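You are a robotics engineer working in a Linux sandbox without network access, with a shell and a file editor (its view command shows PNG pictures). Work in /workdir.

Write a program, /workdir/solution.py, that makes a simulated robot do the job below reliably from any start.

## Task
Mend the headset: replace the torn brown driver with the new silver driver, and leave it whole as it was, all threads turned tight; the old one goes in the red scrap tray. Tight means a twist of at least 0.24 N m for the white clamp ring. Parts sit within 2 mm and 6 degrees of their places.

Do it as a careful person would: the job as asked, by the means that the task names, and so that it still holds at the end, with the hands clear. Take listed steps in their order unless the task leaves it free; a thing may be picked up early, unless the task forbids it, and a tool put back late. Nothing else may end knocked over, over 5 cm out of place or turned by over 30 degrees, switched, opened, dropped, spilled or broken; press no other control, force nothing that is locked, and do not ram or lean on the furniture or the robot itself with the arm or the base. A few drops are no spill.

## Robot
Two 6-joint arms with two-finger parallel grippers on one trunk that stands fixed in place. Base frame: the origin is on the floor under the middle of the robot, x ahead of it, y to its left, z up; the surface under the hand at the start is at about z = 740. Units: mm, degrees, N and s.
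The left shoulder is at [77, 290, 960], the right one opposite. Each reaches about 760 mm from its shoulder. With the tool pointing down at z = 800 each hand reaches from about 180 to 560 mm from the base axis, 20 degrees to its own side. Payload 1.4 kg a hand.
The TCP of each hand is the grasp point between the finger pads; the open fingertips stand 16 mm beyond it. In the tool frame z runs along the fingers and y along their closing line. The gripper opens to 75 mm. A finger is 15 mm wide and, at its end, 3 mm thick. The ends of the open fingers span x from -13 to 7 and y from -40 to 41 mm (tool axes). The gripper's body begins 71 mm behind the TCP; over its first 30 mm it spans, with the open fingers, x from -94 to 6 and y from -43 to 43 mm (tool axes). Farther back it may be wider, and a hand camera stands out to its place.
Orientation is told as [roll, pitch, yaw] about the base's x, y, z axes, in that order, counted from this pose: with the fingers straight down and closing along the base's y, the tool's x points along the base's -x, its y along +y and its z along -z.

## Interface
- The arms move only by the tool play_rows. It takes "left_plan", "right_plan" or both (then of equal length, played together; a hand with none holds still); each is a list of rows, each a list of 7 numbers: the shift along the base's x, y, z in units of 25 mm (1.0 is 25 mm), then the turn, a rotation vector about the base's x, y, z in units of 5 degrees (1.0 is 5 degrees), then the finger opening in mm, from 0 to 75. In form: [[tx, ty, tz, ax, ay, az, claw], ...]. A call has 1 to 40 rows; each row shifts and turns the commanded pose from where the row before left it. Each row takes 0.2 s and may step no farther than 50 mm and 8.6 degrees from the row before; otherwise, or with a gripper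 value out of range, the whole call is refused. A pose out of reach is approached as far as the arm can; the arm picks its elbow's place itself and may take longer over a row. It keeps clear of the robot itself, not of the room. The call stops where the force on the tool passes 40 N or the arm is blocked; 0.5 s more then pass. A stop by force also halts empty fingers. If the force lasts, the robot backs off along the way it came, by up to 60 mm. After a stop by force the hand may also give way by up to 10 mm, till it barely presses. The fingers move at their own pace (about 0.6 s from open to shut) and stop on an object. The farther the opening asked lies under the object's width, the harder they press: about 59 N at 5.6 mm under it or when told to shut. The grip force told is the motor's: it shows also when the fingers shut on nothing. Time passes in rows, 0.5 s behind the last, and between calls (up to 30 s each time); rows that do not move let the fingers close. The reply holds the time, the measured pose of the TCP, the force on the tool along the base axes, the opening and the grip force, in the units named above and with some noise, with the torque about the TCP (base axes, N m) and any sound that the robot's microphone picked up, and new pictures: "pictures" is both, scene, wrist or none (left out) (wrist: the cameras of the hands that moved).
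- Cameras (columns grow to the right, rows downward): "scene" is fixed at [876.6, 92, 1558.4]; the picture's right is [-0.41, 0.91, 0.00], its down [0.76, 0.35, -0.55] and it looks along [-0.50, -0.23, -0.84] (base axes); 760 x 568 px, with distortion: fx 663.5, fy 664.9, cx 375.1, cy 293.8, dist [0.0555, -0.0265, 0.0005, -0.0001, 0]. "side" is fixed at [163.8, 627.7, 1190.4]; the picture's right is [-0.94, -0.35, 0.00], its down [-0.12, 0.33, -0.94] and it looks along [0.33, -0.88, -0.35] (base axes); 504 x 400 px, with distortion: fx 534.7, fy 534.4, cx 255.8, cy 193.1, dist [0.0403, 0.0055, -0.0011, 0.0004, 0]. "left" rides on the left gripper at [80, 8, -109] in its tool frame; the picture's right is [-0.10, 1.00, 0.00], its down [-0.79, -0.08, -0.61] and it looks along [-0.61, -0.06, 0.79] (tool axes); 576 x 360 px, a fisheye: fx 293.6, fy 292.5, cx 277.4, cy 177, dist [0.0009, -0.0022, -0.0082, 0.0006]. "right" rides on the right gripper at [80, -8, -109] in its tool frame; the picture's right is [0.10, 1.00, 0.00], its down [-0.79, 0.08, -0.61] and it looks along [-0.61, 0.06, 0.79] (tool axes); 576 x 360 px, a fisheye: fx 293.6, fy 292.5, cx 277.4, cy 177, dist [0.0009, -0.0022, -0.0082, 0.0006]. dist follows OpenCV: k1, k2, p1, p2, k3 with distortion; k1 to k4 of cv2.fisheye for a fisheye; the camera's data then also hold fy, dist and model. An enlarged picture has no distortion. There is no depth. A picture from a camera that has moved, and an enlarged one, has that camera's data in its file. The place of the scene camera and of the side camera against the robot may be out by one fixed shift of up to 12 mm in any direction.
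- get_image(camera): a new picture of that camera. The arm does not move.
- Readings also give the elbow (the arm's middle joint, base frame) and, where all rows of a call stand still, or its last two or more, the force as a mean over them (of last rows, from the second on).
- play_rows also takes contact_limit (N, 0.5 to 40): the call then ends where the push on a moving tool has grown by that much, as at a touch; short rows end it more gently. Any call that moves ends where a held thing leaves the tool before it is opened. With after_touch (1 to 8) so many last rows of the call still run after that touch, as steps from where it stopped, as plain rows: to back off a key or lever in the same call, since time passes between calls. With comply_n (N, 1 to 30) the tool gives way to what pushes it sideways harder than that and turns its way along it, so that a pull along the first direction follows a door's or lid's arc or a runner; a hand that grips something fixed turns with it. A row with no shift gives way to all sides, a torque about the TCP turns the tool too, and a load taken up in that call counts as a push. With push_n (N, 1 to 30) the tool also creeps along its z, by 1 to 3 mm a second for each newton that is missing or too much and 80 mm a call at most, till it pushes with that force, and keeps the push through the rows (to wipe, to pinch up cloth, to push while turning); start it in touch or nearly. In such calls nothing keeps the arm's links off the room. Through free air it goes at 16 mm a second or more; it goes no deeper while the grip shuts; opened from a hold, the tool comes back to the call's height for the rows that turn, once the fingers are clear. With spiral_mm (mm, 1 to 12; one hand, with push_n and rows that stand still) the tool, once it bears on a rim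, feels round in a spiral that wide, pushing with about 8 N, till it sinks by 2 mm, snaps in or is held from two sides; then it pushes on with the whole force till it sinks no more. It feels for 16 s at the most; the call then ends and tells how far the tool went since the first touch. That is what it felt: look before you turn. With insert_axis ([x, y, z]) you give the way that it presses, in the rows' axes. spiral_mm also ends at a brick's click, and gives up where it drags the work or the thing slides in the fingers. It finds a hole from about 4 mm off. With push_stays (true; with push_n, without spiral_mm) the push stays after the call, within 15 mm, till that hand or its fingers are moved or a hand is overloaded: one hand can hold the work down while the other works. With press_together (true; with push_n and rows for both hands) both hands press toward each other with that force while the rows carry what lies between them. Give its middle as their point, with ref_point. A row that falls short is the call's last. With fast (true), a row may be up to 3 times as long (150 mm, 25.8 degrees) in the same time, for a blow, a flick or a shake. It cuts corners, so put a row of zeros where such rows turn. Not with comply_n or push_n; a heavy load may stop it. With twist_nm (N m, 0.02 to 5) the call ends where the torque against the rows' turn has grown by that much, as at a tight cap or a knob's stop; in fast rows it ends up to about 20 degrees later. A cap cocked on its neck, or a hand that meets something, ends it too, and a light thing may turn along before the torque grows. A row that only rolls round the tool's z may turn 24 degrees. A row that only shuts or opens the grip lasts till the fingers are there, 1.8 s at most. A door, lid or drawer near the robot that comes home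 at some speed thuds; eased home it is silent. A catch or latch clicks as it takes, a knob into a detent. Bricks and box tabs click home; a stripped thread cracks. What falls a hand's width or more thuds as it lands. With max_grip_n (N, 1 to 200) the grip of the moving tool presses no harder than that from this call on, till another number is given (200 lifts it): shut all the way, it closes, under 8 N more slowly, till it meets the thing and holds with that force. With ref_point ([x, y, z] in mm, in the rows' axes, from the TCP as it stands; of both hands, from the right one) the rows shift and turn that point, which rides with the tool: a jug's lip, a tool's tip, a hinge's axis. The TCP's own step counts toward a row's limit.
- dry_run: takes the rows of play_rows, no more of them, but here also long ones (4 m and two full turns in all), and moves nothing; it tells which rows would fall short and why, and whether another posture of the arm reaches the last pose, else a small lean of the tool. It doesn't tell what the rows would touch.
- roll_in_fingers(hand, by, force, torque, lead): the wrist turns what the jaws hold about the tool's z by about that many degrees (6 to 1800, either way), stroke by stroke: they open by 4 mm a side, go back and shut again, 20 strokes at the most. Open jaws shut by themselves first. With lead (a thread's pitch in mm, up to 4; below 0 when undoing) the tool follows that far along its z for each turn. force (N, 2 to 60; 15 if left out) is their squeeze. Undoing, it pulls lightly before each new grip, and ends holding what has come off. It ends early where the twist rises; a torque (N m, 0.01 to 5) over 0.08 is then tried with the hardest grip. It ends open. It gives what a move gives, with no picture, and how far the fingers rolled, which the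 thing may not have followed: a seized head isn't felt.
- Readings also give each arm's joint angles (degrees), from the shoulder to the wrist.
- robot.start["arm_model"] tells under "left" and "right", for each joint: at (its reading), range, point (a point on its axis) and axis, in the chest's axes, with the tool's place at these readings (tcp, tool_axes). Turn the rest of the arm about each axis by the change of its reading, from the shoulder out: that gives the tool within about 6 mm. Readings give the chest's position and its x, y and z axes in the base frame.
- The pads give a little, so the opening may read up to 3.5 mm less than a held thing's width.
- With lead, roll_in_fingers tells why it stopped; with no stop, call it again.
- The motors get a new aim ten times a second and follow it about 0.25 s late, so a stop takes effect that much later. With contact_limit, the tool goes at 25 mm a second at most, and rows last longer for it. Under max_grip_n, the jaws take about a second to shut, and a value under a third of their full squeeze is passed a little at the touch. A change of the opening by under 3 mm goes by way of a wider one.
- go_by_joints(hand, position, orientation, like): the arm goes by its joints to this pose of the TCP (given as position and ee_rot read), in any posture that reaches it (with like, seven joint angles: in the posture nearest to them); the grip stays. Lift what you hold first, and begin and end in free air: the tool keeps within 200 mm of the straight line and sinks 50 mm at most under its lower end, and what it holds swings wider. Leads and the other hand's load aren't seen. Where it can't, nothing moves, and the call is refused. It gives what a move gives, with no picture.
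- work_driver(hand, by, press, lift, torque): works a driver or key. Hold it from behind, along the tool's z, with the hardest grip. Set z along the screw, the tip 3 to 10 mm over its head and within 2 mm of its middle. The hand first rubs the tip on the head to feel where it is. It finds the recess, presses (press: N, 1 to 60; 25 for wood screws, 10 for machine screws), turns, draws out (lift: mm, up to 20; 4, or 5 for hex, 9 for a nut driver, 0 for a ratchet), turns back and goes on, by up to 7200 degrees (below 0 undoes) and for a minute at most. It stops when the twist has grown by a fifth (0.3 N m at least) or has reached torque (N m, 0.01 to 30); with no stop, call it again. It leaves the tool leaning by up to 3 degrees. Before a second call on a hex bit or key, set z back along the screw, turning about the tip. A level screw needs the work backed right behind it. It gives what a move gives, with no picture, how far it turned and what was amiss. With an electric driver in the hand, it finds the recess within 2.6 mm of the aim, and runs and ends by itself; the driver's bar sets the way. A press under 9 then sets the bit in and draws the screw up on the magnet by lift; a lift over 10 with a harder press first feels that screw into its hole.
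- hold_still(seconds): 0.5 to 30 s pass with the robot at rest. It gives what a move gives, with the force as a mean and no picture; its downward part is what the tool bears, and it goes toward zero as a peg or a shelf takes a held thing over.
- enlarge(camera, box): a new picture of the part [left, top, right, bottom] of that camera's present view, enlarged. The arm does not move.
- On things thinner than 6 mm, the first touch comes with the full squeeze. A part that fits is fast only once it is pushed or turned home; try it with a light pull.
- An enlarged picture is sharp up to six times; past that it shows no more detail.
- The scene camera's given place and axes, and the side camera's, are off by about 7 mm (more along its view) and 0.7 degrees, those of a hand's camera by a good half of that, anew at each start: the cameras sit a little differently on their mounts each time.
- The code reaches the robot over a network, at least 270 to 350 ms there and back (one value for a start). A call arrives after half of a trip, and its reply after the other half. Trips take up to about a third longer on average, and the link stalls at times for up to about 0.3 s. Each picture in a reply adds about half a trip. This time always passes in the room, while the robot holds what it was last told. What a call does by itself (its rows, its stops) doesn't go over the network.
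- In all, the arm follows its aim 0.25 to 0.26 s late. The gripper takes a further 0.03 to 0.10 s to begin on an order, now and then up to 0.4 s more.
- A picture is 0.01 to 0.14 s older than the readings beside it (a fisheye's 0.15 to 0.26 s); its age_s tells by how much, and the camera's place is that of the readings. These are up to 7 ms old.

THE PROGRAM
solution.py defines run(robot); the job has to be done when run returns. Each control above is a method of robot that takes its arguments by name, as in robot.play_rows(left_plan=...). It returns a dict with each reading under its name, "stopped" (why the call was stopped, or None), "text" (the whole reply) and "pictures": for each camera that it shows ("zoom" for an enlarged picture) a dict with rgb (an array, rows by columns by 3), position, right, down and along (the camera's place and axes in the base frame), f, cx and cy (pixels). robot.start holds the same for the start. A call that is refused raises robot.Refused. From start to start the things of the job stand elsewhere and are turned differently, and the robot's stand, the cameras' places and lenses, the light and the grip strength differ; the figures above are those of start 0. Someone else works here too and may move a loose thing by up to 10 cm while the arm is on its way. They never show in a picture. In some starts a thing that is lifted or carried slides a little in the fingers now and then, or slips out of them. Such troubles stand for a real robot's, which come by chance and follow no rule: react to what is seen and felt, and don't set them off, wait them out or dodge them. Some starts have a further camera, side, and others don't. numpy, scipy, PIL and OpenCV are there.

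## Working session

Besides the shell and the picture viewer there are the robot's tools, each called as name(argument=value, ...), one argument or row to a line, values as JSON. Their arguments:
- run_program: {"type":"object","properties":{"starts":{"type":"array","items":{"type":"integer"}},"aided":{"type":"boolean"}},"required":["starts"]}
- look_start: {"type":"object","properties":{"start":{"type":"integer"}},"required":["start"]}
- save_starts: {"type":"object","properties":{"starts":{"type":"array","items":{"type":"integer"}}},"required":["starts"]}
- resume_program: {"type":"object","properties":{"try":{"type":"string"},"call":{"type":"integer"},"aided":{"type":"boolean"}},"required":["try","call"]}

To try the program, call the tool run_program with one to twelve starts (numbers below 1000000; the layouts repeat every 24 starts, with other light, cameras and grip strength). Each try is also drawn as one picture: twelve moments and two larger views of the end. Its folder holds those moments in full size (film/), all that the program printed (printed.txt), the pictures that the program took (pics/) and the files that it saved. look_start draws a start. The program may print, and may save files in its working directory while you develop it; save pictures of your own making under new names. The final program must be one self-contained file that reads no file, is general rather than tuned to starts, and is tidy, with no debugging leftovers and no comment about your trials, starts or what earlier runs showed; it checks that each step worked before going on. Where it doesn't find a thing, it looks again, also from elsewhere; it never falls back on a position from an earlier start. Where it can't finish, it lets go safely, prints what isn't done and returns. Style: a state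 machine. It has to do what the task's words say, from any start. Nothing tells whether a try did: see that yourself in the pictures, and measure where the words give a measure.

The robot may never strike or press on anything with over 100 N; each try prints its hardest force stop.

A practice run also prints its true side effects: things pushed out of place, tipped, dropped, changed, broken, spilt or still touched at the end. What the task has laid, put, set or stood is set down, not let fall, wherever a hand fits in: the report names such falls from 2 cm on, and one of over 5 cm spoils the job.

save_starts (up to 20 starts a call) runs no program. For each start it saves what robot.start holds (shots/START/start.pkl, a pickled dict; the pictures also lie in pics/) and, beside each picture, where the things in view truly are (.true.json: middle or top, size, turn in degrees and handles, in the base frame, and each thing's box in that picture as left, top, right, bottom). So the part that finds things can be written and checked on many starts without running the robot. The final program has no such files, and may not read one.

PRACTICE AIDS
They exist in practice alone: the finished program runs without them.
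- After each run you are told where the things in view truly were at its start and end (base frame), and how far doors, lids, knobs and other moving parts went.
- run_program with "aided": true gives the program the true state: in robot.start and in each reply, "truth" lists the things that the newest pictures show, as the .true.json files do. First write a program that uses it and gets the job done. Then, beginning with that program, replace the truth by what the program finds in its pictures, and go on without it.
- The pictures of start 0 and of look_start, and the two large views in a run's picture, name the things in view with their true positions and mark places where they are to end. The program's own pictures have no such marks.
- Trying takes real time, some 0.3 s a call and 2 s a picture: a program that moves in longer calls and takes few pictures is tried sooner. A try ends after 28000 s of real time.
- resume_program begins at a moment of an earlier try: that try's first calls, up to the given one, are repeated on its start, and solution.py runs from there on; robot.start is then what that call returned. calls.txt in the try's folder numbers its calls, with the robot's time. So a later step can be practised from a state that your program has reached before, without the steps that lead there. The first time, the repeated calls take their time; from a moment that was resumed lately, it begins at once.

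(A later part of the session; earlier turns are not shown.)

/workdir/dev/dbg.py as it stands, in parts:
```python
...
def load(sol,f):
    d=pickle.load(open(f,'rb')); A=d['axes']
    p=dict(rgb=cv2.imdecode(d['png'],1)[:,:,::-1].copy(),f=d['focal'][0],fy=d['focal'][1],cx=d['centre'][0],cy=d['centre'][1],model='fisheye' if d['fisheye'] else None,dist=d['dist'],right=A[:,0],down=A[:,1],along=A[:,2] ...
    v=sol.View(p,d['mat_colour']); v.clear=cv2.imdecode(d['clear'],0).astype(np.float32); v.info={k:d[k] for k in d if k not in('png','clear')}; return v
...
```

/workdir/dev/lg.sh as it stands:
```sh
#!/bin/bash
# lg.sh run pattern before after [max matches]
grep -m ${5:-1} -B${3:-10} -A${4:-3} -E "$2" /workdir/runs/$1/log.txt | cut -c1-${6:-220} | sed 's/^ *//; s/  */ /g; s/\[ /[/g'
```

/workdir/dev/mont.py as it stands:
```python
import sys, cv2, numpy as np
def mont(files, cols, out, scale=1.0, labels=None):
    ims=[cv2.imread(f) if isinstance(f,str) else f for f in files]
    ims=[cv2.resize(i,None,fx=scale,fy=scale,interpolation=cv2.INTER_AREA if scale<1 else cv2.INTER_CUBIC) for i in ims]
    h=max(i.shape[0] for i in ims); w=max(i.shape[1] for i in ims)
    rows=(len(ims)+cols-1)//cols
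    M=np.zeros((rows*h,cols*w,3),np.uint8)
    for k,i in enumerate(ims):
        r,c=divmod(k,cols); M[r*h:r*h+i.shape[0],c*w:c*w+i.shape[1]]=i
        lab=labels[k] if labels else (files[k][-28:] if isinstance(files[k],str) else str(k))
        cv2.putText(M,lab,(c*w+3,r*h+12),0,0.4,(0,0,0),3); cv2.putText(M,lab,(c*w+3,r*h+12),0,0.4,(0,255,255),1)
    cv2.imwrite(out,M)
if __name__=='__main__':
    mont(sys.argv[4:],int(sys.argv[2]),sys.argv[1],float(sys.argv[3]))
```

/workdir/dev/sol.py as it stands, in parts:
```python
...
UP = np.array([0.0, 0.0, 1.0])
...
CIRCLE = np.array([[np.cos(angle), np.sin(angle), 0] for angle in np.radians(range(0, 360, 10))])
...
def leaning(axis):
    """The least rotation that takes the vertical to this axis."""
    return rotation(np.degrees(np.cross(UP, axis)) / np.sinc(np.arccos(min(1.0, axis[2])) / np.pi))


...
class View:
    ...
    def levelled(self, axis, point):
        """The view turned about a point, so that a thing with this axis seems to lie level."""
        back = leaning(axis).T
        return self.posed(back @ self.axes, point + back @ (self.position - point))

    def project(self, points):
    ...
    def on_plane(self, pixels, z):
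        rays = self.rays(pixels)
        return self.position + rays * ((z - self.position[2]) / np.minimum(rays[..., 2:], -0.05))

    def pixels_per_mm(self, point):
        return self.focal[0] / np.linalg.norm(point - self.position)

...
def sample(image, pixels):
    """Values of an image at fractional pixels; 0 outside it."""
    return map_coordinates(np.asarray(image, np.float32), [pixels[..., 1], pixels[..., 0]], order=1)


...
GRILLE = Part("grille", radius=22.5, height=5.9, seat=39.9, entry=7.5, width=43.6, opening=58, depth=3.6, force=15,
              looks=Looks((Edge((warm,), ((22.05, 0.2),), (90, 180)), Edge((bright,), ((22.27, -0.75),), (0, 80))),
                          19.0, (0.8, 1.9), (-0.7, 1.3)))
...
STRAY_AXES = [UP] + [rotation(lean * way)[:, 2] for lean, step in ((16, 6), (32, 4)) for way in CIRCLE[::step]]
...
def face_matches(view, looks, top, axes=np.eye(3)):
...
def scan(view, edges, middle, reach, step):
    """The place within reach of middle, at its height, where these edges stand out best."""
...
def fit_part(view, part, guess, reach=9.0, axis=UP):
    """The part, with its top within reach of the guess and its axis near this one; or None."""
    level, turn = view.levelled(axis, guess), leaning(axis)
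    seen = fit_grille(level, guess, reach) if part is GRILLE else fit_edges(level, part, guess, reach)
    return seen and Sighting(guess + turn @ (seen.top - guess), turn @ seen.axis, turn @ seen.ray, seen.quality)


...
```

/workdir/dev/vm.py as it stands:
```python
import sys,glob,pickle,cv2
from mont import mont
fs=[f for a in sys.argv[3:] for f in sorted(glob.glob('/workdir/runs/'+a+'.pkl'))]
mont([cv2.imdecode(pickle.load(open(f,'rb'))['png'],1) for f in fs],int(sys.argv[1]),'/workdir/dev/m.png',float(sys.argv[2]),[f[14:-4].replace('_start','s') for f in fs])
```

```bash
cd /workdir/dev; grep -n -B6 -A12 -E "left the tool|has slipped" ../runs/043_start31/log.txt | cut -c1-200 | head -70; python3 vm.py 4 0.6 '045_start65/v033[12][wz]' '045_start65/v033[78][wz]' '045_start65/v034[56][wz]' '045_start54/v092[2-9]w' '045_start50/v033[0-9]w'
```

```text
323-      fit grille: guess=[-114.2 -233.1    5.9] top=[-114.2 -233.1    5.8] at_h=[-114.2 -233.1    5.9] lean=0.4 q=1.00
324-    [687] descend () {'above': 7.1} ok=True steps=2 tip-goal=[0.2 0.8 7.7]
325-    [691] descend () {'stall': 3} ok=True steps=4 tip-goal=[-0.9  1.3  0.3]
326-    [696] shut 15 w=43.4 moved=[0.9 0.4 0.2] lag=[-1.3 -0.4  1.5]
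327-    [697] look l  tip=[-112.8 -231.8    2.5] rpy=[  0.6 -11.4  -9.3] jump=[ 1.5  0.8 -0.4] n=[125] w=43.4
328-      fit grille: guess=[-114.2 -233.1    5.9] top=[-113.7 -231.7    5.8] at_h=[-113.9 -231.7    5.9] lean=0.3 q=1.00
329:    [701] STOPPED stopped in row 8 (left hand): the held thing left the tool; the commanded pose is now the measured one
330:    TEXT t: 1050.1 | left_position: [380.4, 33.2, 827.4] | left_ee_rot: [0.4, -7.7, -9.8] | left_force: [-2.8, 3.7, -0.4] | left_wrist_torque: [-0.01, -0.02, -0.1] | left_gripper_width: 25.8 | lef
331:  setback: the left arm was stopped: stopped in row 8 (left hand): the held thing left the tool; the commanded pose is now the measured one
332-fit grille
333-    == fit_grille at call 705, t=1055.5, real 02:07:24
334-    [707] look l  tip=[-130.4  130.3  214.2] rpy=[ -0.1 -12.5 -30.7] jump=[ 3.6 -2.5  4.8] n=[470, 468] w=75.4
335-      fit grille: guess=[ -40.  -270.     5.9] None
336-    [709] look r  tip=[-180.4 -349.1  213.3] rpy=[ -0.5 -10.1  61.2] jump=[-3.1 -8.5 -0.7] n=[284, 283] w=74.9
337-      fit grille: guess=[ -42.5 -235.     5.9] None
338-      fit grille: guess=[ -40.  -187.5    5.9] None
339-      fit grille: guess=[  35.  -235.     5.9] None
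340-    [714] look l  tip=[-129.8  -82.2  138.5] rpy=[  0.2 -11.1 -42.3] jump=[ 0.3  3.5 -1.3] n=[320, 307] w=75.4
341-      fit grille: guess=[  37.5 -262.5    5.9] None
342-      fit grille: guess=[ -37.5 -265.     5.9] None
343-      fit grille: guess=[  40.  -207.5    5.9] None
```

View /workdir/dev/m.png

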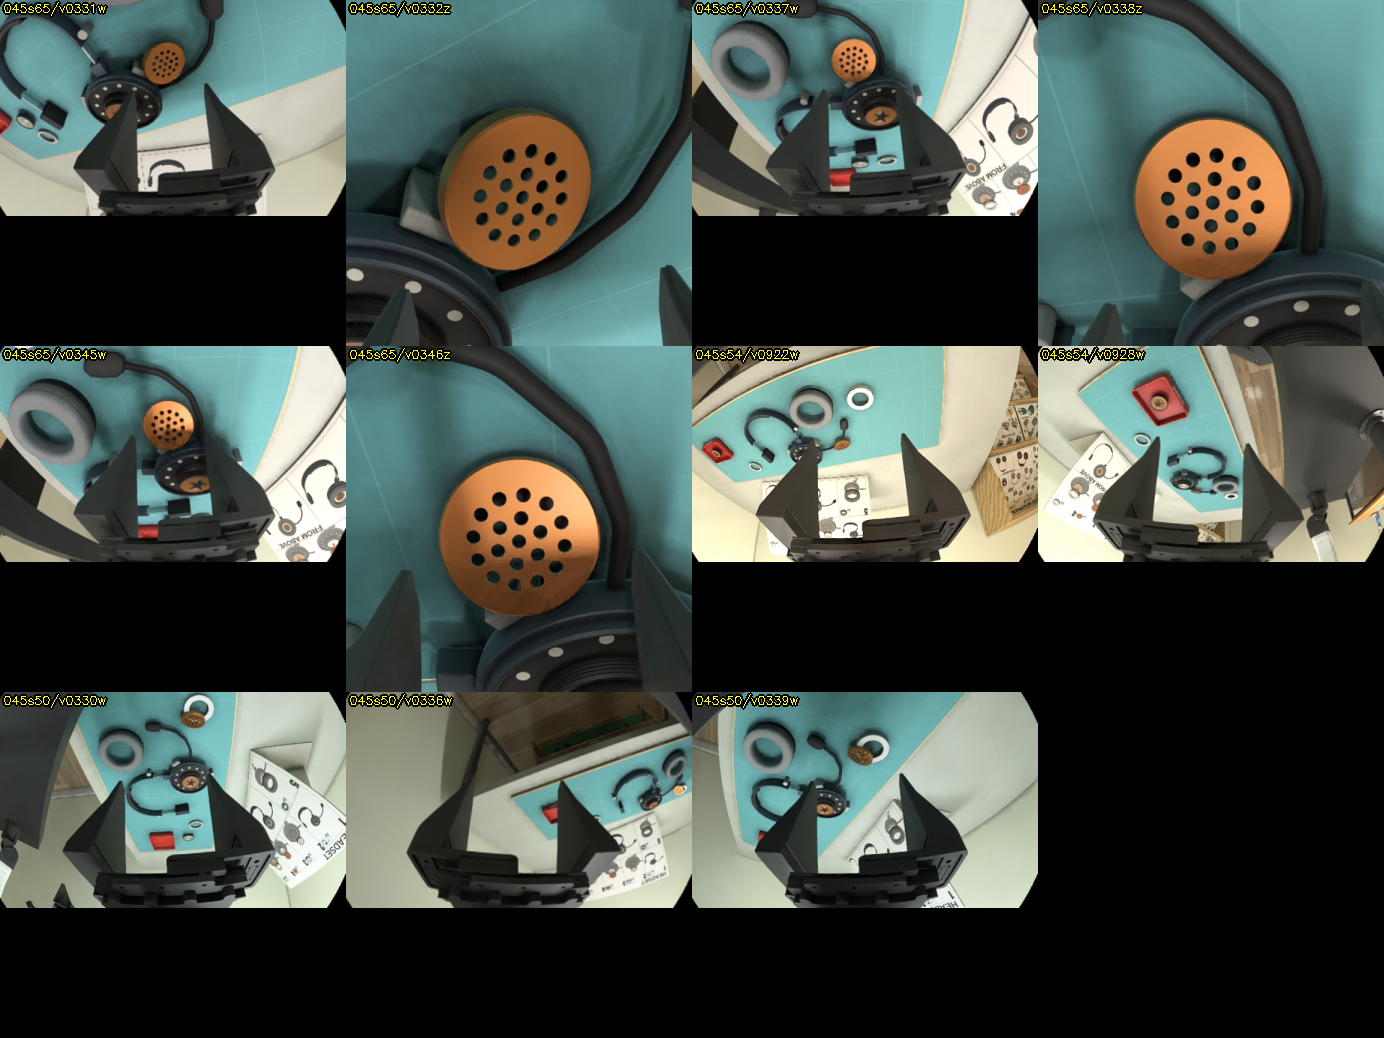

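```bash
cd /workdir/dev; ./lg.sh 045_start49 'INJECTED' 0 26 1 160 | grep -v TRUTH; ./lg.sh 045_start58 'INJECTED' 0 26 1 160 | grep -v TRUTH; ./lg.sh 045_start56 'INJECTED drop of new' 0 60 1 160 | grep -v TRUTH; cat t_fit.py; cat src/a_base.py | sed -n 1,230p
```

```text
INJECTED drop of torn driver in row 2/7 at call 339
setback: injected
recover
== recover at call 339, t=500.9, real 03:14:30
[344] look l tip=[-154.1 312.7 210.7] rpy=[0.3 -11.8 -10.4] jump=[-1.3 -2. 0. ] n=[433, 398] w=74.9
fit* 4s torn driver: guess=[-72.5 -215. 18. ] None
fit* 1s torn driver: guess=[-27.5 -290. 34. ] None
fit* 6s torn driver: guess=[-27.5 -212.5 18. ] None
fit* 1s torn driver: guess=[-85. -252.5 50. ] None
[350] look r tip=[-141.4 -336. 214.4] rpy=[1. -12.3 37.1] jump=[-0.3 -0.4 0.3] n=[302, 300] w=74.8
[350] relook x2
[352] look l tip=[-136.6 60.9 138.5] rpy=[-0.2 -11.4 -36. ] jump=[1.4 3.5 0.3] n=[406, 412] w=74.9
fit* 3s torn driver: guess=[-67.5 -320. 18. ] top=[-69.4 -312. 16. ] at_h=[-70.7 -308.1 18. ] lean=32.1@51 q=0.58
[355] look l tip=[-23.3 51.1 140.8] rpy=[-0.1 -12.5 -27.6] jump=[-0.6 -1.9 0.5] n=[409, 415] w=74.9
fit* 7s torn driver: guess=[-27.5 -200. 34. ] None
[359] look r tip=[-136.4 -202.1 141.7] rpy=[0.2 -12.1 34.2] jump=[1.9 -0.2 0.5] n=[357, 361] w=74.8
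fit* 2s torn driver: guess=[-82.5 -245. 34. ] None
[362] look r tip=[-18.2 -194.3 144.2] rpy=[0.1 -12.2 25.5] jump=[-0.3 3.5 0.8] n=[477, 480] w=74.8
fit* 6s torn driver: guess=[-20. -242.5 34. ] None
fit* 0s torn driver: guess=[-20. -315. 34.] None
fit* 4s torn driver: guess=[85. 450. 50.] None
[368] look l tip=[-145.9 174.1 140.6] rpy=[-0.5 -13.1 -14.3] jump=[0.6 0.4 -0.6] n=[426, 430] w=74.9
fit* 6s torn driver: guess=[-82.5 -182.5 34. ] None
fit* 0s torn driver: guess=[-47.5 -250. 50. ] None
fit* 2s torn driver: guess=[-90. -250. 50.] None
INJECTED drop of clamp ring in row 2/13 at call 238
setback: injected
recover
== recover at call 238, t=384.1, real 03:11:40
[242] look l tip=[-147.8 266.8 214.1] rpy=[1. -12.2 -10.5] jump=[-0.4 -1.8 -0.6] n=[505, 508] w=75.1
fit* 4s clamp ring: guess=[-7.5 87.5 17. ] None
fit* 3s clamp ring: guess=[50. 27.5 33. ] None
fit* 4s clamp ring: guess=[150. 135. 33.] None
fit* 4s clamp ring: guess=[165. 155. 49.] None
[248] look r tip=[-156.7 -325.8 215.8] rpy=[0.5 -12.3 48.2] jump=[-0.2 -0.3 0. ] n=[322, 334] w=75.1
[248] relook x2
fit* 3s clamp ring: guess=[-27.5 37.5 49. ] None
fit* 3s clamp ring: guess=[142.5 -50. 49. ] None
fit* 3s clamp ring: guess=[180. -60. 49.] None
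fit* 4s clamp ring: guess=[190. 107.5 33. ] None
[254] look l tip=[-148.9 160. 142.9] rpy=[-0.4 -12.3 -6.7] jump=[-0.4 1.2 0.6] n=[469, 470] w=75.1
fit* 3s clamp ring: guess=[-42.5 102.5 49. ] None
fit* 3s clamp ring: guess=[50. 45. 33.] None
fit* 3s clamp ring: guess=[67.5 -177.5 17. ] None
fit* 9s clamp ring: guess=[150. 145. 49.] None
[260] look l tip=[-0.4 153.5 143.1] rpy=[-0.3 -12.4 -5.3] jump=[0. -1.5 0.5] n=[449, 463] w=75.1
fit* 4s clamp ring: guess=[-12.5 97.5 17. ] top=[-10.3 95.5 15.1] at_h=[-11.1 96.2 17. ] lean=29.8@130 q=0.57
fit* 2s clamp ring: guess=[72.5 -177.5 17. ] None
fit* 8s clamp ring: guess=[190. 145. 33.] None
fit* 5s clamp ring: guess=[175. 122.5 17. ] None
[266] look l tip=[-135.6 49.1 139.8] rpy=[0.2 -11.6 -30.3] jump=[1.4 2.7 -1.1] n=[471, 150] w=75.1
INJECTED drop of new driver in row 2/10 at call 470
setback: injected
recover
== recover at call 470, t=742.3, real 03:20:33
[475] look l tip=[-95.9 269.6 213.5] rpy=[-0.7 -12.4 -9.8] jump=[7.5 1.4 2.6] n=[439, 438] w=74.7
fit* 6s new driver: guess=[45. -107.5 18. ] None
fit* 4s new driver: guess=[67.5 -167.5 18. ] None
fit* 4s new driver: guess=[-105. 155. 50.] None
fit* 6s new driver: guess=[195. 95. 50.] None
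[481] look r tip=[-101.9 -327.2 213.8] rpy=[-0.9 -11.6 51.4] jump=[0.5 -0.5 0.3] n=[306, 311] w=75.1
[481] relook x2
fit* 8s new driver: guess=[17.5 -145. 50. ] top=[29.7 -126. 33.7] at_h=[18.5 -142.3 50. ] lean=44.9@-106 q=0.62
fit* 6s new driver: guess=[195. 27.5 50. ] None
fit* 6s new driver: guess=[192.5 -112.5 34. ] None
[486] look l tip=[4.4 40.2 141.7] rpy=[0.3 -11.4 -24.2] jump=[-1.3 1.8 -0.1] n=[416, 412] w=74.7
fit* 9s new driver: guess=[60. -157.5 34. ] None
fit* 4s new driver: guess=[30. -85. 34.] None
fit* 2s new driver: guess=[172.5 -62.5 50. ] None
fit* 6s new driver: guess=[192.5 202.5 50. ] None
[492] look l tip=[-129.2 51.5 140.5] rpy=[0.5 -12.8 -35. ] jump=[0.4 0.2 -0.7] n=[381, 300] w=74.7
fit* 10s new driver: guess=[150. -57.5 50. ] None
fit* 5s new driver: guess=[47.5 -102.5 18. ] None
fit* 7s new driver: guess=[45. -150. 34.] None
fit* 9s new driver: guess=[145. -42.5 34. ] top=[102.5 -49.3 57.7] at_h=[143.8 -70.7 34. ] lean=29.4@-1 q=0.99
[499] look l tip=[104. -56.4 98.6] rpy=[0.4 -12.8 -29.6] jump=[-2.8 -3.6 -0. ] n=[242] w=54.3
fit* 5s new driver: guess=[102.5 -49.3 57.7] None
setback: the new driver is not where it seemed to be
recover
== recover at call 500, t=None, real 03:25:03
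[505] look l tip=[-91.2 270.2 214.1] rpy=[-0.6 -12.8 -10. ] jump=[7.7 2.2 1.9] n=[436, 442] w=74.8
fit* 7s new driver: guess=[45. -107.5 18. ] None
fit* 11s new driver: guess=[67.5 -167.5 18. ] None
fit* 7s new driver: guess=[195. 95. 50.] None
fit* 3s new driver: guess=[192.5 225. 50. ] None
[511] look r tip=[-101.6 -327.4 215. ] rpy=[-0.9 -11.8 51.5] jump=[0.2 0.3 0. ] n=[300, 307] w=75.1
[511] relook x2
fit* 9s new driver: guess=[27.5 -130. 34. ] top=[29.7 -126. 34.4] at_h=[30. -125.6 34. ] lean=42.5@-105 q=0.63
fit* 7s new driver: guess=[195. 27.5 50. ] None
fit* 6s new driver: guess=[192.5 -112.5 34. ] None
[516] look l tip=[2.4 39.7 139.7] rpy=[0.2 -11.2 -24. ] jump=[-1.7 2.2 -0.6] n=[431, 433] w=74.8
fit* 7s new driver: guess=[57.5 -155. 34. ] None
fit* 7s new driver: guess=[190. -72.5 34. ] None
fit* 9s new driver: guess=[192.5 202.5 50. ] None
[521] look l tip=[-129.4 50.6 138.6] rpy=[0.5 -12.4 -35.2] jump=[0.5 0.3 -0.8] n=[367, 297] w=74.8
fit* 15s new driver: guess=[150. -57.5 50. ] None
fit* 11s new driver: guess=[47.5 -102.5 18. ] None
fit* 8s new driver: guess=[42.5 -2.5 18. ] None
fit* 10s new driver: guess=[145. -42.5 34. ] top=[102.3 -45.1 58. ] at_h=[144.5 -66.2 34. ] lean=29.2@-1 q=0.99
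[528] look l tip=[103.1 -53.2 99.9] rpy=[0.3 -12.7 -29.1] jump=[-2.7 -3.6 -0.1] n=[243] w=54.2
fit* 4s new driver: guess=[102.3 -45.1 58. ] None
setback: the new driver is not where it seemed to be
recover
== recover at call 529, t=None, real 03:30:36
[534] look l tip=[-90.8 270. 214.1] rpy=[-0.2 -12.8 -10.3] jump=[7.2 2. 1.6] n=[442, 440] w=75.2
fit* 10s new driver: guess=[45. -107.5 18. ] None
fit* 7s new driver: guess=[45. -5. 18.] None
fit* 15s new driver: guess=[67.5 -170. 18. ] None
fit* 12s new driver: guess=[-92.5 152.5 34. ] None
fit* 18s new driver: guess=[-100. 130. 18.] None
import sol,dbg,sys,numpy as np,cv2,re
from sol import *
from mont import mont
src=open('sol.py').read()
i=src.index('def fit_part'); j=src.index('def round_marks')
code=src[i:j].replace("    if quality < ","    print('   q',round(quality,2),'face',face_matches(view, part.looks, place, axes),place,rotation_vector(axes),len(rows),shown); LAST[:]=[place,axes,rows,np.abs(fit.fun[:-5])<1]\n    if quality < ")
LAST=[]; exec(code)
part=getattr(sol,sys.argv[1]); ims=[]
for f in sys.argv[2:]:
    v=dbg.load(sol,f'/workdir/runs/{f}.pkl'); print(f); g=v.info['point']+4*UP
    LAST[:]=[]; fit_part(v,part,g); im=v.rgb.copy()
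    if LAST:
        place,axes,rows,ok=LAST
        for r,o in zip(rows,ok):
            cv2.circle(im,tuple(np.round(r[3:5]).astype(int)),2,(0,255,0) if o else (255,0,0),-1)
            cv2.circle(im,tuple(np.round(v.project(place+r[:3]@axes.T)).astype(int)),1,(0,0,255),-1)
    ims.append(im[:,:,::-1])
mont(ims,min(3,len(ims)),'m.png',0.8,sys.argv[2:])
"""Replace the torn driver of a one-ear headset.

All places are given in the mat's frame: origin in the middle of the teal mat, x away from the
robot, y along the mat to the left, z up, in mm.  The arms' own readings are several millimetres
and degrees off, so each hand finds its true pose from the mat's grid and finds the parts in the
same picture.  The job itself is the state machine in class Job.
"""
import copy
import re
from collections import Counter
from contextlib import suppress
from dataclasses import dataclass, replace

import cv2
import numpy as np
from scipy.ndimage import map_coordinates
from scipy.optimize import least_squares
from scipy.spatial.transform import Rotation

UP = np.array([0.0, 0.0, 1.0])
FINGERS_DOWN = np.diag([-1.0, 1.0, -1.0])
CIRCLE = np.array([[np.cos(angle), np.sin(angle), 0] for angle in np.radians(range(0, 360, 10))])

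MAT_HALF = np.array([156.0, 396.0])
MAT_THICKNESS = 12.0
TABLE_HEIGHT = 740.0
GRID_PITCH = 50


class Setback(Exception):
    """A step did not work out; the state machine looks again and retries."""


class GripLost(Setback):
    """A move ended because the held thing left the fingers."""


# ---------------------------------------------------------------- geometry

def rotation(vector):
    """Rotation matrix of a rotation vector in degrees."""
    return Rotation.from_rotvec(vector, degrees=True).as_matrix()


def rotation_vector(matrix):
    return Rotation.from_matrix(matrix).as_rotvec(degrees=True)


def attitude(yaw, tilt):
    """Tool axes with the fingers leaning by tilt towards the heading yaw and closing level."""
    return rotation([0, 0, yaw]) @ rotation([0, -tilt, 0]) @ FINGERS_DOWN


def leaning(axis):
    """The least rotation that takes the vertical to this axis."""
    return rotation(np.degrees(np.cross(UP, axis)) / np.sinc(np.arccos(min(1.0, axis[2])) / np.pi))


def heading(vector):
    return float(np.degrees(np.arctan2(vector[1], vector[0])))


def wrap(angle):
    return (angle + 180) % 360 - 180


def at(place, z):
    return np.array([place[0], place[1], z], float)


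def apart(a, b=(0.0, 0.0)):
    """Level distance between two places."""
    return float(np.hypot(a[0] - b[0], a[1] - b[1]))


def ground(place):
    """Height of the surface at a place: the mat, or the table beside it."""
    return 0.0 if np.all(np.abs(place[:2]) < MAT_HALF + 4) else -MAT_THICKNESS


def robust(residuals):
    """Residuals for least_squares that give outliers little weight."""
    return np.sign(residuals) * np.sqrt(np.log1p(residuals ** 2))


class Kinematics:
    """The arm's model, to tell which poses it reaches with room to spare."""

    JOINTS = [0, 1, 3, 4, 5, 6]
    LIMIT_MARGIN = 5
    MOST_ELBOW_BEND = 146

    def __init__(self, start, name):
        model = start["arm_model"][name]
        chest = np.array(start["chest position"])
        self.rest = np.array(model["at"])[self.JOINTS]
        self.points = np.array(model["point"])[self.JOINTS] + chest
        self.axes = np.array(model["axis"])[self.JOINTS]
        self.axes /= np.linalg.norm(self.axes, axis=1, keepdims=True)
        self.tcp = np.array(model["tcp"]) + chest
        self.tool = Rotation.from_matrix(np.array(model["tool_axes"]).T).as_matrix()
        limits = np.array(model["range"], float)[self.JOINTS]
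        self.low, self.high = limits[:, 0] + self.LIMIT_MARGIN, limits[:, 1] - self.LIMIT_MARGIN

    def forward(self, angles):
        turn, shift, axes, points = np.eye(3), np.zeros(3), [], []
        steps = rotation(self.axes * (angles - self.rest)[:, None])
        for axis, point, step in zip(self.axes, self.points, steps):
            axes.append(turn @ axis)
            points.append(turn @ point + shift)
            shift = turn @ (point - step @ point) + shift
            turn = turn @ step
        tcp = turn @ self.tcp + shift
        jacobian = np.vstack([np.radians(np.cross(axes, tcp - points)).T, 3 * np.array(axes).T])
        return tcp, turn @ self.tool, jacobian

    def reaches(self, tcp, tool, elbow_bend):
        angles = self.rest.copy()
        for _ in range(30):
            now, now_tool, jacobian = self.forward(angles)
            error = np.r_[tcp - now, 3 * rotation_vector(tool @ now_tool.T)]
            if np.linalg.norm(error) < 0.5:
                within_limits = np.all((angles > self.low) & (angles < self.high))
                return bool(within_limits and elbow_bend < angles[2] < self.MOST_ELBOW_BEND)
            step = jacobian.T @ np.linalg.solve(jacobian @ jacobian.T + 0.03 * np.eye(6), error)
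            angles += step * min(1, 20 / np.abs(step).max())
            angles[2] = max(angles[2], 15)
        return False


# ---------------------------------------------------------------- pictures

class View:
    """A picture with its lens, the camera's pose and two colour measures.

    warmth is log(red / the mean of green and blue) and light is log(red), both counted from the
    mat's colour.  Warmth hardly changes in shadow: 0 on the mat, about 0.4 on anything grey.
    """

    def __init__(self, picture, mat_colour=None):
        self.rgb = picture["rgb"]
        self.focal = np.array([picture["f"], picture.get("fy", picture["f"])])
        self.centre = np.array([picture["cx"], picture["cy"]])
        self.fisheye = picture.get("model") == "fisheye"
        self.dist = picture.get("dist")
        axes = np.c_[picture["right"], picture["down"], picture["along"]]
        self.axes = Rotation.from_matrix(axes).as_matrix()
        self.position = np.array(picture["position"], float)
        logs = np.log(cv2.GaussianBlur(self.rgb.astype(np.float32), (0, 0), 0.8) + 4)
        self.warmth = logs[..., 0] - (logs[..., 1] + logs[..., 2]) / 2
        if mat_colour is None:
            teal = (self.warmth < min(-0.2, np.percentile(self.warmth, 8) + 0.15)) & (self.rgb[..., 1] > 60)
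            mat_colour = np.median(logs[teal], axis=0) if teal.any() else np.log([115, 180, 178])
        self.mat_colour = mat_colour
        self.warmth -= mat_colour[0] - (mat_colour[1] + mat_colour[2]) / 2
        self.light = logs[..., 0] - mat_colour[0]
        self.clear = np.ones_like(self.light)
        self.images = {}

    def measured(self, measure):
        if measure not in self.images:
            self.images[measure] = measure(self)
        return self.images[measure]

    @property
    def mat(self):
        return (self.warmth < 0.16) & (self.light > -1.0) & (self.clear > 0)

    @property
    def bare(self):
        """The mat less its rims and less thin dark things, which take on its colour."""
        thin = cv2.morphologyEx(self.light, cv2.MORPH_BLACKHAT, np.ones((15, 15))) > 0.3
        return cv2.erode((self.mat & ~thin).astype(np.uint8), np.ones((3, 3)))

    def posed(self, axes, position):
        view = copy.copy(self)
        view.axes, view.position = axes, position
        return view

    def nudged(self, change):
        """The view with the camera turned by change[:3] and shifted by change[3:]."""
        return self.posed(rotation(change[:3]) @ self.axes, self.position + change[3:])

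    def levelled(self, axis, point):
        """The view turned about a point, so that a thing with this axis seems to lie level."""
        back = leaning(axis).T
        return self.posed(back @ self.axes, point + back @ (self.position - point))

    def project(self, points):
        local = (np.asarray(points, float) - self.position) @ self.axes
        across, depth = local[..., :2], local[..., 2]
        if self.fisheye:
            radius = np.linalg.norm(across, axis=-1)
            angle = np.minimum(np.arctan2(radius, depth), 1.5)
            scale = angle * np.polyval([*self.dist[::-1], 1], angle ** 2) / np.maximum(radius, 1e-9)
        else:
            scale = 1 / np.maximum(depth, 1e-3)
            if self.dist is not None:
                square = np.minimum((across ** 2).sum(-1) * scale ** 2, 1)
                scale = scale * np.polyval([self.dist[4], self.dist[1], self.dist[0], 1], square)
        return self.centre + self.focal * across * scale[..., None]

    def rays(self, pixels):
        flat = (np.asarray(pixels, float) - self.centre) / self.focal
        if self.fisheye:
            angle = radius = np.linalg.norm(flat, axis=-1)
            for _ in range(6):
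                angle = radius / np.polyval([*self.dist[::-1], 1], angle ** 2)
            flat = flat * (np.tan(angle) / np.maximum(radius, 1e-9))[..., None]
        rays = np.concatenate([flat, np.ones_like(flat[..., :1])], axis=-1) @ self.axes.T
        return rays / np.linalg.norm(rays, axis=-1, keepdims=True)

    def on_plane(self, pixels, z):
        rays = self.rays(pixels)
        return self.position + rays * ((z - self.position[2]) / np.minimum(rays[..., 2:], -0.05))

    def pixels_per_mm(self, point):
        return self.focal[0] / np.linalg.norm(point - self.position)

    def hide(self, points):
        """Mark the outline of these points as hidden."""
        hull = cv2.convexHull(np.clip(self.project(points), -5000, 5000).astype(np.int32))
        cv2.fillConvexPoly(self.clear, hull, 0)


def sample(image, pixels):
    """Values of an image at fractional pixels; 0 outside it."""
    return map_coordinates(np.asarray(image, np.float32), [pixels[..., 1], pixels[..., 0]], order=1)
```

```bash
cd /workdir/dev; python3 vm.py 3 0.8 '045_start49/v035[25]w' '045_start58/v026[0]w' '045_start58/v0261z' '045_start58/v027[0-9]z' '045_start56/v0486w' '045_start56/v0500z'; grep -n "fit\* .*new driver.*q=" ../runs/045_start56/log.txt | cut -c1-170 | tail -12
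```

```text
286:      fit* 6s new driver: guess=[  34.1 -124.2   31.5] top=[  40.1 -114.1   22.6] at_h=[  35.5 -119.3   31.5] lean=50.9@175 q=0.93
299:      fit* 5s new driver: guess=[  27.5 -130.    34. ] top=[  28.9 -126.8   36.7] at_h=[  30.7 -124.1   34. ] lean=37.2@-103 q=0.64
304:      fit* 6s new driver: guess=[  25.  -132.5   50. ] top=[  34.4 -124.6   34.2] at_h=[  26.3 -135.    50. ] lean=49.9@-76 q=0.69
306:      fit* 7s new driver: guess=[  34.4 -124.6   34.2] top=[  41.4 -114.    21.5] at_h=[  34.6 -120.8   34.2] lean=47.9@-83 q=0.91
308:      fit* 5s new driver: guess=[  41.4 -114.    21.5] top=[  42.4 -115.4   22.9] at_h=[  42.1 -114.3   21.5] lean=22.8@-64 q=0.90
311:      fit* 6s new driver: guess=[  42.4 -115.4   22.9] top=[  42.6 -116.1   23.1] at_h=[  42.6 -116.    22.9] lean=34.1@-64 q=0.74
318:      fit* 9s new driver: guess=[  27.5 -130.    34. ] top=[  28.1 -127.7   37.8] at_h=[  30.6 -124.    34. ] lean=37.1@-102 q=0.64
327:      fit* 7s new driver: guess=[  25.  -132.5   50. ] top=[  34.3 -124.7   34. ] at_h=[  26.2 -135.2   50. ] lean=49.9@-76 q=0.67
329:      fit* 6s new driver: guess=[  34.3 -124.7   34. ] top=[  41.3 -114.2   21.7] at_h=[  34.8 -120.8   34. ] lean=48.0@-83 q=0.90
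331:      fit* 4s new driver: guess=[  41.3 -114.2   21.7] top=[  42.5 -115.9   23.7] at_h=[  42.2 -114.4   21.7] lean=21.7@-64 q=0.89
334:      fit* 5s new driver: guess=[  42.5 -115.9   23.7] top=[  42.2 -115.8   21.6] at_h=[  42.6 -117.6   23.7] lean=48.7@-87 q=0.76
339:      fit* 7s new driver: guess=[  42.2 -115.8   21.6] top=[  41.7 -113.    18.3] at_h=[  42.5 -116.6   21.6] lean=45.9@-68 q=0.89
```

View /workdir/dev/m.png

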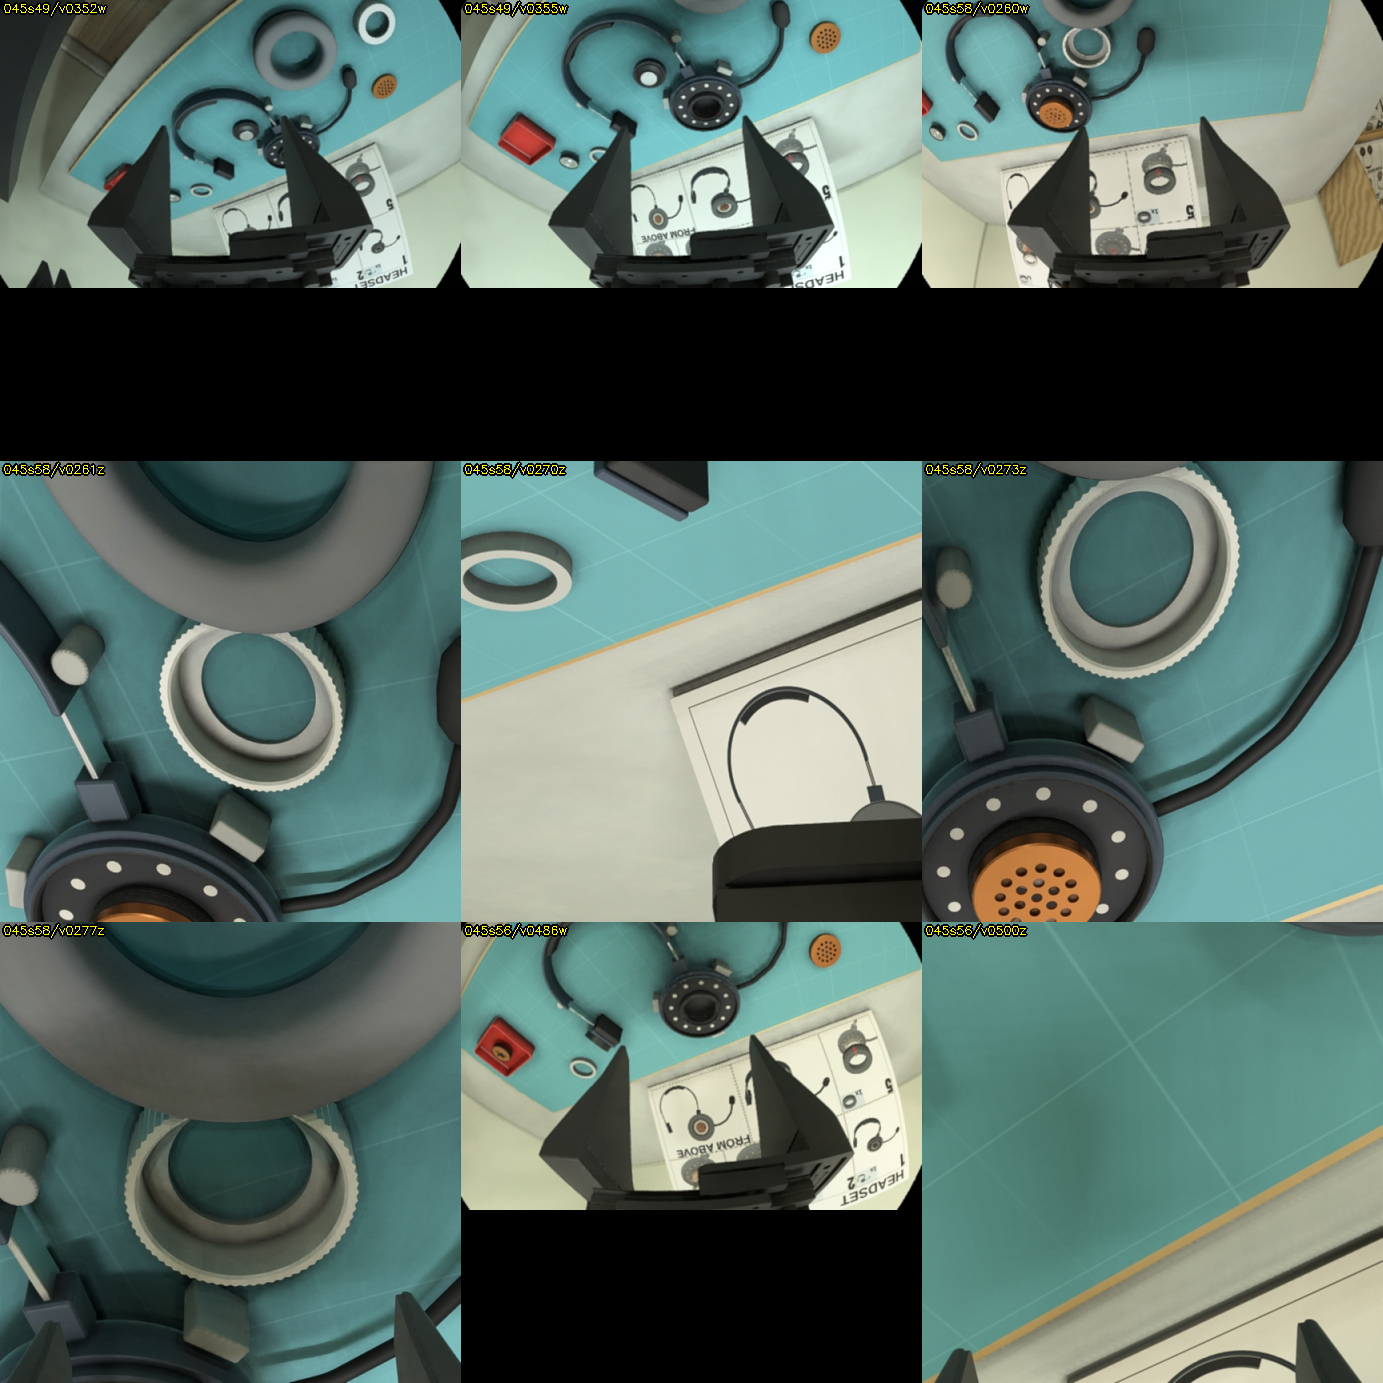

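```bash
cd /workdir/dev; cat > t_g.py <<'E'
import sol,dbg,sys,numpy as np,cv2,time
from sol import *
from mont import mont
ims=[]
for f in sys.argv[1:]:
    v=dbg.load(sol,f'/workdir/runs/{f}.pkl'); guess=v.info['point']+4*UP; part=GRILLE
    print(f,guess); trials=[]
    for middle in (v.on_plane(v.project(guess), z) for z in guess[2] + np.array([-16, 0, 16])):
        for axis in STRAY_AXES:
            level = v.levelled(axis, middle)
            score, top = scan(level, part.looks.edges, middle, 18, 2)
            trials.append((score,face_matches(level, part.looks, top), middle + leaning(axis) @ (top - middle), axis))
    for s,fm,top,ax in sorted(trials,key=lambda t:-t[0])[:5]:
        r=fit_part(v,part,top,3,ax)
        px=v.project(top+19*CIRCLE@leaning(ax).T)
        print(round(s,2),fm,top,ax*10,r and (r.top,round(r.lean),r.quality), np.percentile(sample(v.warmth,px),[10,50,90]).round(2)*10,np.percentile(sample(v.light,px),[10,50,90])*10)
    face = cv2.medianBlur(v.rgb, int(10 * v.pixels_per_mm(guess)) | 1)
    unlike = np.abs(np.log((cv2.GaussianBlur(v.rgb, (0, 0), 1) + 8.0) / (face + 8.0))).max(2) > 0.2
    ims+=[v.rgb[:,:,::-1].copy(),np.dstack([unlike*255]*3).astype(np.uint8)]
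mont(ims,4,'m.png',0.6,[str(i) for i in range(len(ims))])
E
python3 t_g.py 045_start65/v0346z 045_start61/v0442z 045_start65/v0338z; ./lg.sh 045_start50 'out of reach' 8 1 1 700 | cut -c1-900; ./lg.sh 045_start54 'INJECTED drop of grille' 0 70 1 100 | grep -v -E "TRUTH" | head -70
```

```text
045_start65/v0346z [38.4 95.9 15.7]
1.0 True [38.4 95.9 15.7] [1.8 5.  8.5] None [ 8.7 11.9 12.2] [-2.7  2.   7.9]
1.0 True [36.4 95.8 15.3] [-1.8  5.   8.5] None [ 9.2 11.9 12.2] [-2.6  2.   7.9]
0.83 True [38.4 95.9 15.7] [0.  2.8 9.6] None [ 8.7 11.9 12.1] [-2.3  1.7  7.9]
0.68 True [38.4 95.9 15.7] [4.6 2.6 8.5] None [ 8.7 11.8 12.2] [-2.6  1.9  7.9]
0.64 True [38.4 95.9 15.7] [2.4 1.4 9.6] None [ 8.6 11.9 12.1] [-2.2  2.   7.9]
045_start61/v0442z [38.5 95.7 15.7]
1.0 True [38.5 95.7 15.7] [-1.8  5.   8.5] None [ 9.4 12.1 12.5] [-7.5 -2.8  6.8]
1.0 True [38.5 95.7 15.7] [1.8 5.  8.5] None [ 9.2 12.1 12.6] [-7.6 -2.2  6.8]
0.81 True [38.5 95.7 15.7] [0.  2.8 9.6] None [ 9.3 12.2 12.8] [-7.4 -2.5  6.8]
0.68 False [ 43.7 110.6  29.9] [4.6 2.6 8.5] None [ 0.8 12.  12.8] [-13.1  -6.6   2.7]
0.68 True [38.5 95.7 15.7] [4.6 2.6 8.5] None [ 9.2 12.1 12.8] [-7.7 -2.2  6.8]
045_start65/v0338z [38.8 96.4 15.3]
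1.0 True [38.8 94.5 15.9] [0.  2.8 9.6] (array([38.3, 95.9, 15.6]), 30, np.float64(0.8947368421052632)) [10.7 11.2 12.1] [0.3 5.8 7.4]
1.0 True [38.8 96.4 15.3] [1.8 5.  8.5] (array([38.3, 95.9, 15.7]), 30, np.float64(0.8947368421052632)) [10.7 11.1 12. ] [0.6 6.  7.4]
1.0 True [36.8 96.3 15. ] [-1.8  5.   8.5] (array([38.3, 95.9, 15.6]), 30, np.float64(0.8947368421052632)) [10.7 11.2 12.1] [0.7 5.7 7.4]
0.71 True [ 39.8 105.5  31.9] [4.6 2.6 8.5] (array([38.4, 95.9, 15.7]), 30, np.float64(0.8947368421052632)) [ 5.1 10.9 11.9] [-2.7  5.7  7.4]
0.7 True [38.9 92.5 15.9] [2.4 1.4 9.6] (array([38.3, 95.9, 15.7]), 30, np.float64(0.8947368421052632)) [10.6 11.2 12. ] [0.3 5.1 7.5]
fit* 3s grille: guess=[-55. -207.5 39.9] None
fit* 2s grille: guess=[-12.5 -207.5 39.9] None
fit* 6s grille: guess=[-55. -275. 39.9] None
[336] look r tip=[-397.3 -245.1 215. ] rpy=[0.3 -12.8 -35.4] jump=[-1.7 -0.3 1.5] n=[135, 138] w=75.0
[336] relook x2
fit* 5s grille: guess=[-70. -315. 23.9] None
[339] look l tip=[37.9 220.7 140.7] rpy=[-0.4 -12.2 -56.6] jump=[-0.1 -0.7 0.8] n=[256, 252] w=74.8
fit* 4s grille: guess=[72.5 -12.5 7.9] None
TEXT t: 601.0 | left_position: [236.2, 280.1, 906.5] | left_ee_rot: [2.4, -11.1, -3.7] | left_force: [1.6, -0.7, 1.3] | left_wrist_torque: [-0.06, -0.02, -0.01] | left_gripper_width: 74.8 | left_finger_force: 0.0 | left_joint angles: [8.4, -20.2, 0.0, 137.0, 52.3, 93.3, 4.6] | left_elbow: [-13.2, 309.6, 1208.0] | left hand out of reach, approached as far as the arm can: row 3 (row 3: the arm would meet the robot's body; short by 7.0 mm and 1.0 degrees) | right_position: [295.2, -377.5, 982.1] | right_ee_rot: [3.5, -10.8, 4.6] | right_force: [0.4, -0.3, 0.5] | right_wrist_torque: [0.01, -0.01, 0.02] | right_gripper_width: 75.0 | right_finger_force: 0.0 | right_joint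 angles: [-19.3, -4.5, 
setback: the left arm was stopped: out of reach
INJECTED drop of grille in row 4/10 at call 917
setback: injected
recover
== recover at call 917, t=1429.3, real 03:40:47
[922] look l tip=[-146.7 222.8 215.4] rpy=[0.8 -12.7 -9.6] jump=[1.1 3.9 0.4] n=[539, 539]
fit* 2s grille: guess=[-20. -312.5 23.9] None
fit* 4s grille: guess=[-80. -197.5 39.9] None
fit* 7s grille: guess=[-65. -312.5 23.9] None
fit* 2s grille: guess=[-22.5 -225. 23.9] None
[928] look r tip=[-167.5 -332.2 217.2] rpy=[-0.6 -13.1 63.2] jump=[2. 3.9 2.4] n=[326, 331]
[928] relook x2
fit* 3s grille: guess=[-30. -257.5 39.9] None
fit* 5s grille: guess=[-72.5 -325. 39.9] None
fit* 3s grille: guess=[-7.5 -310. 7.9] None
fit* 3s grille: guess=[-75. -260. 39.9] None
[934] look l tip=[-2.1 29. 142.9] rpy=[0.6 -11.9 -15.9] jump=[-2.4 1.3 0.2] n=[531, 533]
fit* 2s grille: guess=[-17.5 -315. 23.9] None
fit* 4s grille: guess=[-65. -287.5 39.9] None
fit* 4s grille: guess=[-65. -207.5 39.9] None
fit* 2s grille: guess=[-27.5 -212.5 39.9] None
[940] look l tip=[1.7 145.8 136.6] rpy=[0.1 -11.6 2. ] jump=[1.6 -2.3 -0.6] n=[431, 433]
[942] look l tip=[-140.8 37.8 140.9] rpy=[0.5 -12.3 -22.8] jump=[-0.8 3.4 -0.4] n=[484, 4
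fit* 3s grille: guess=[-5. -342.5 7.9] None
fit* 4s grille: guess=[-65. -312.5 23.9] None
fit* 3s grille: guess=[-75. -225. 23.9] None
fit* 3s grille: guess=[-50. -225. 23.9] None
[948] look l tip=[-145.4 144.1 141.4] rpy=[-0.2 -12.4 3. ] jump=[1.9 -1.4 0.3] n=[481, 7
fit* 6s grille: guess=[-75. -220. 23.9] None
fit* 3s grille: guess=[-37.5 -207.5 39.9] None
fit* 4s grille: guess=[-37.5 -267.5 39.9] None
[953] look l tip=[-35.7 -72.3 142.7] rpy=[0.7 -12.3 -30.4] jump=[-1.8 0.5 -0. ] n=[381, 385]
fit* 4s grille: guess=[-12.5 -337.5 7.9] None
fit* 3s grille: guess=[-65. -312.5 23.9] None
fit* 4s grille: guess=[-67.5 -220. 39.9] None
fit* 5s grille: guess=[-27.5 -222.5 39.9] None
[959] look l tip=[-125.6 -86.5 137.8] rpy=[0.7 -11.3 -41.5] jump=[-0.4 1.9 -1.1] n=[366, 3
fit* 3s grille: guess=[-32.5 -222.5 39.9] None
fit* 5s grille: guess=[-70. -220. 39.9] None
fit* 4s grille: guess=[-5. -335. 7.9] None
[964] look l tip=[8.6 259.5 145.4] rpy=[-1.3 -12.3 18.7] jump=[8.4 -6.2 1.3] n=[313, 312]
[966] look l tip=[-139.1 258.5 140.4] rpy=[-0.5 -11.9 28.1] jump=[-1.2 2.3 -1.1] n=[337, 2
[969] look r tip=[0.7 -329.8 141.7] rpy=[0.6 -11.2 20.9] jump=[-3.4 0.6 -1.3] n=[394, 3
fit* 2s grille: guess=[-20. -245. 23.9] None
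fit* 3s grille: guess=[-17.5 -317.5 23.9] None
fit* 4s grille: guess=[-65. -257.5 39.9] None
fit* 3s grille: guess=[-10. -260. 7.9] None
[975] look r tip=[-136.8 -345. 137.3] rpy=[0.4 -11.3 28. ] jump=[1.2 -3.1 -1.3] n=[271, 2
fit* 2s grille: guess=[-82.5 -322.5 39.9] None
fit* 3s grille: guess=[-20. -247.5 23.9] None
fit* 3s grille: guess=[-77.5 -260. 39.9] None
fit* 2s grille: guess=[-22.5 -320. 23.9] None
setback: the grille is not to be seen
recover
== recover at call 979, t=None, real 03:49:12
[981] look l tip=[-150. 219.7 215. ] rpy=[0.7 -11.8 -8.9] jump=[1.2 2.1 1.7] n=[546, 542]
[981] relook x2
fit* 3s grille: guess=[-5. -342.5 7.9] None
fit* 6s grille: guess=[-80. -200. 39.9] None
fit* 4s grille: guess=[-75. -282.5 39.9] None
fit* 2s grille: guess=[-35. -202.5 39.9] None
[987] look r tip=[-164.9 -335.8 212.6] rpy=[-0.2 -11.6 62.4] jump=[2.3 2.6 1.7] n=[334, 338]
fit* 1s grille: guess=[-30. -257.5 39.9] None
fit* 2s grille: guess=[-72.5 -325. 39.9] None
fit* 3s grille: guess=[-7.5 -310. 7.9] None
fit* 5s grille: guess=[-75. -260. 39.9] None
[993] look l tip=[0.3 25.2 144.8] rpy=[0.6 -11.9 -16.3] jump=[-2.4 0.2 0.1] n=[517, 521]
fit* 2s grille: guess=[-65. -287.5 39.9] None
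fit* 3s grille: guess=[-15. -342.5 7.9] None
fit* 1s grille: guess=[-65. -210. 39.9] None
fit* 1s grille: guess=[-25. -215. 39.9] None
```

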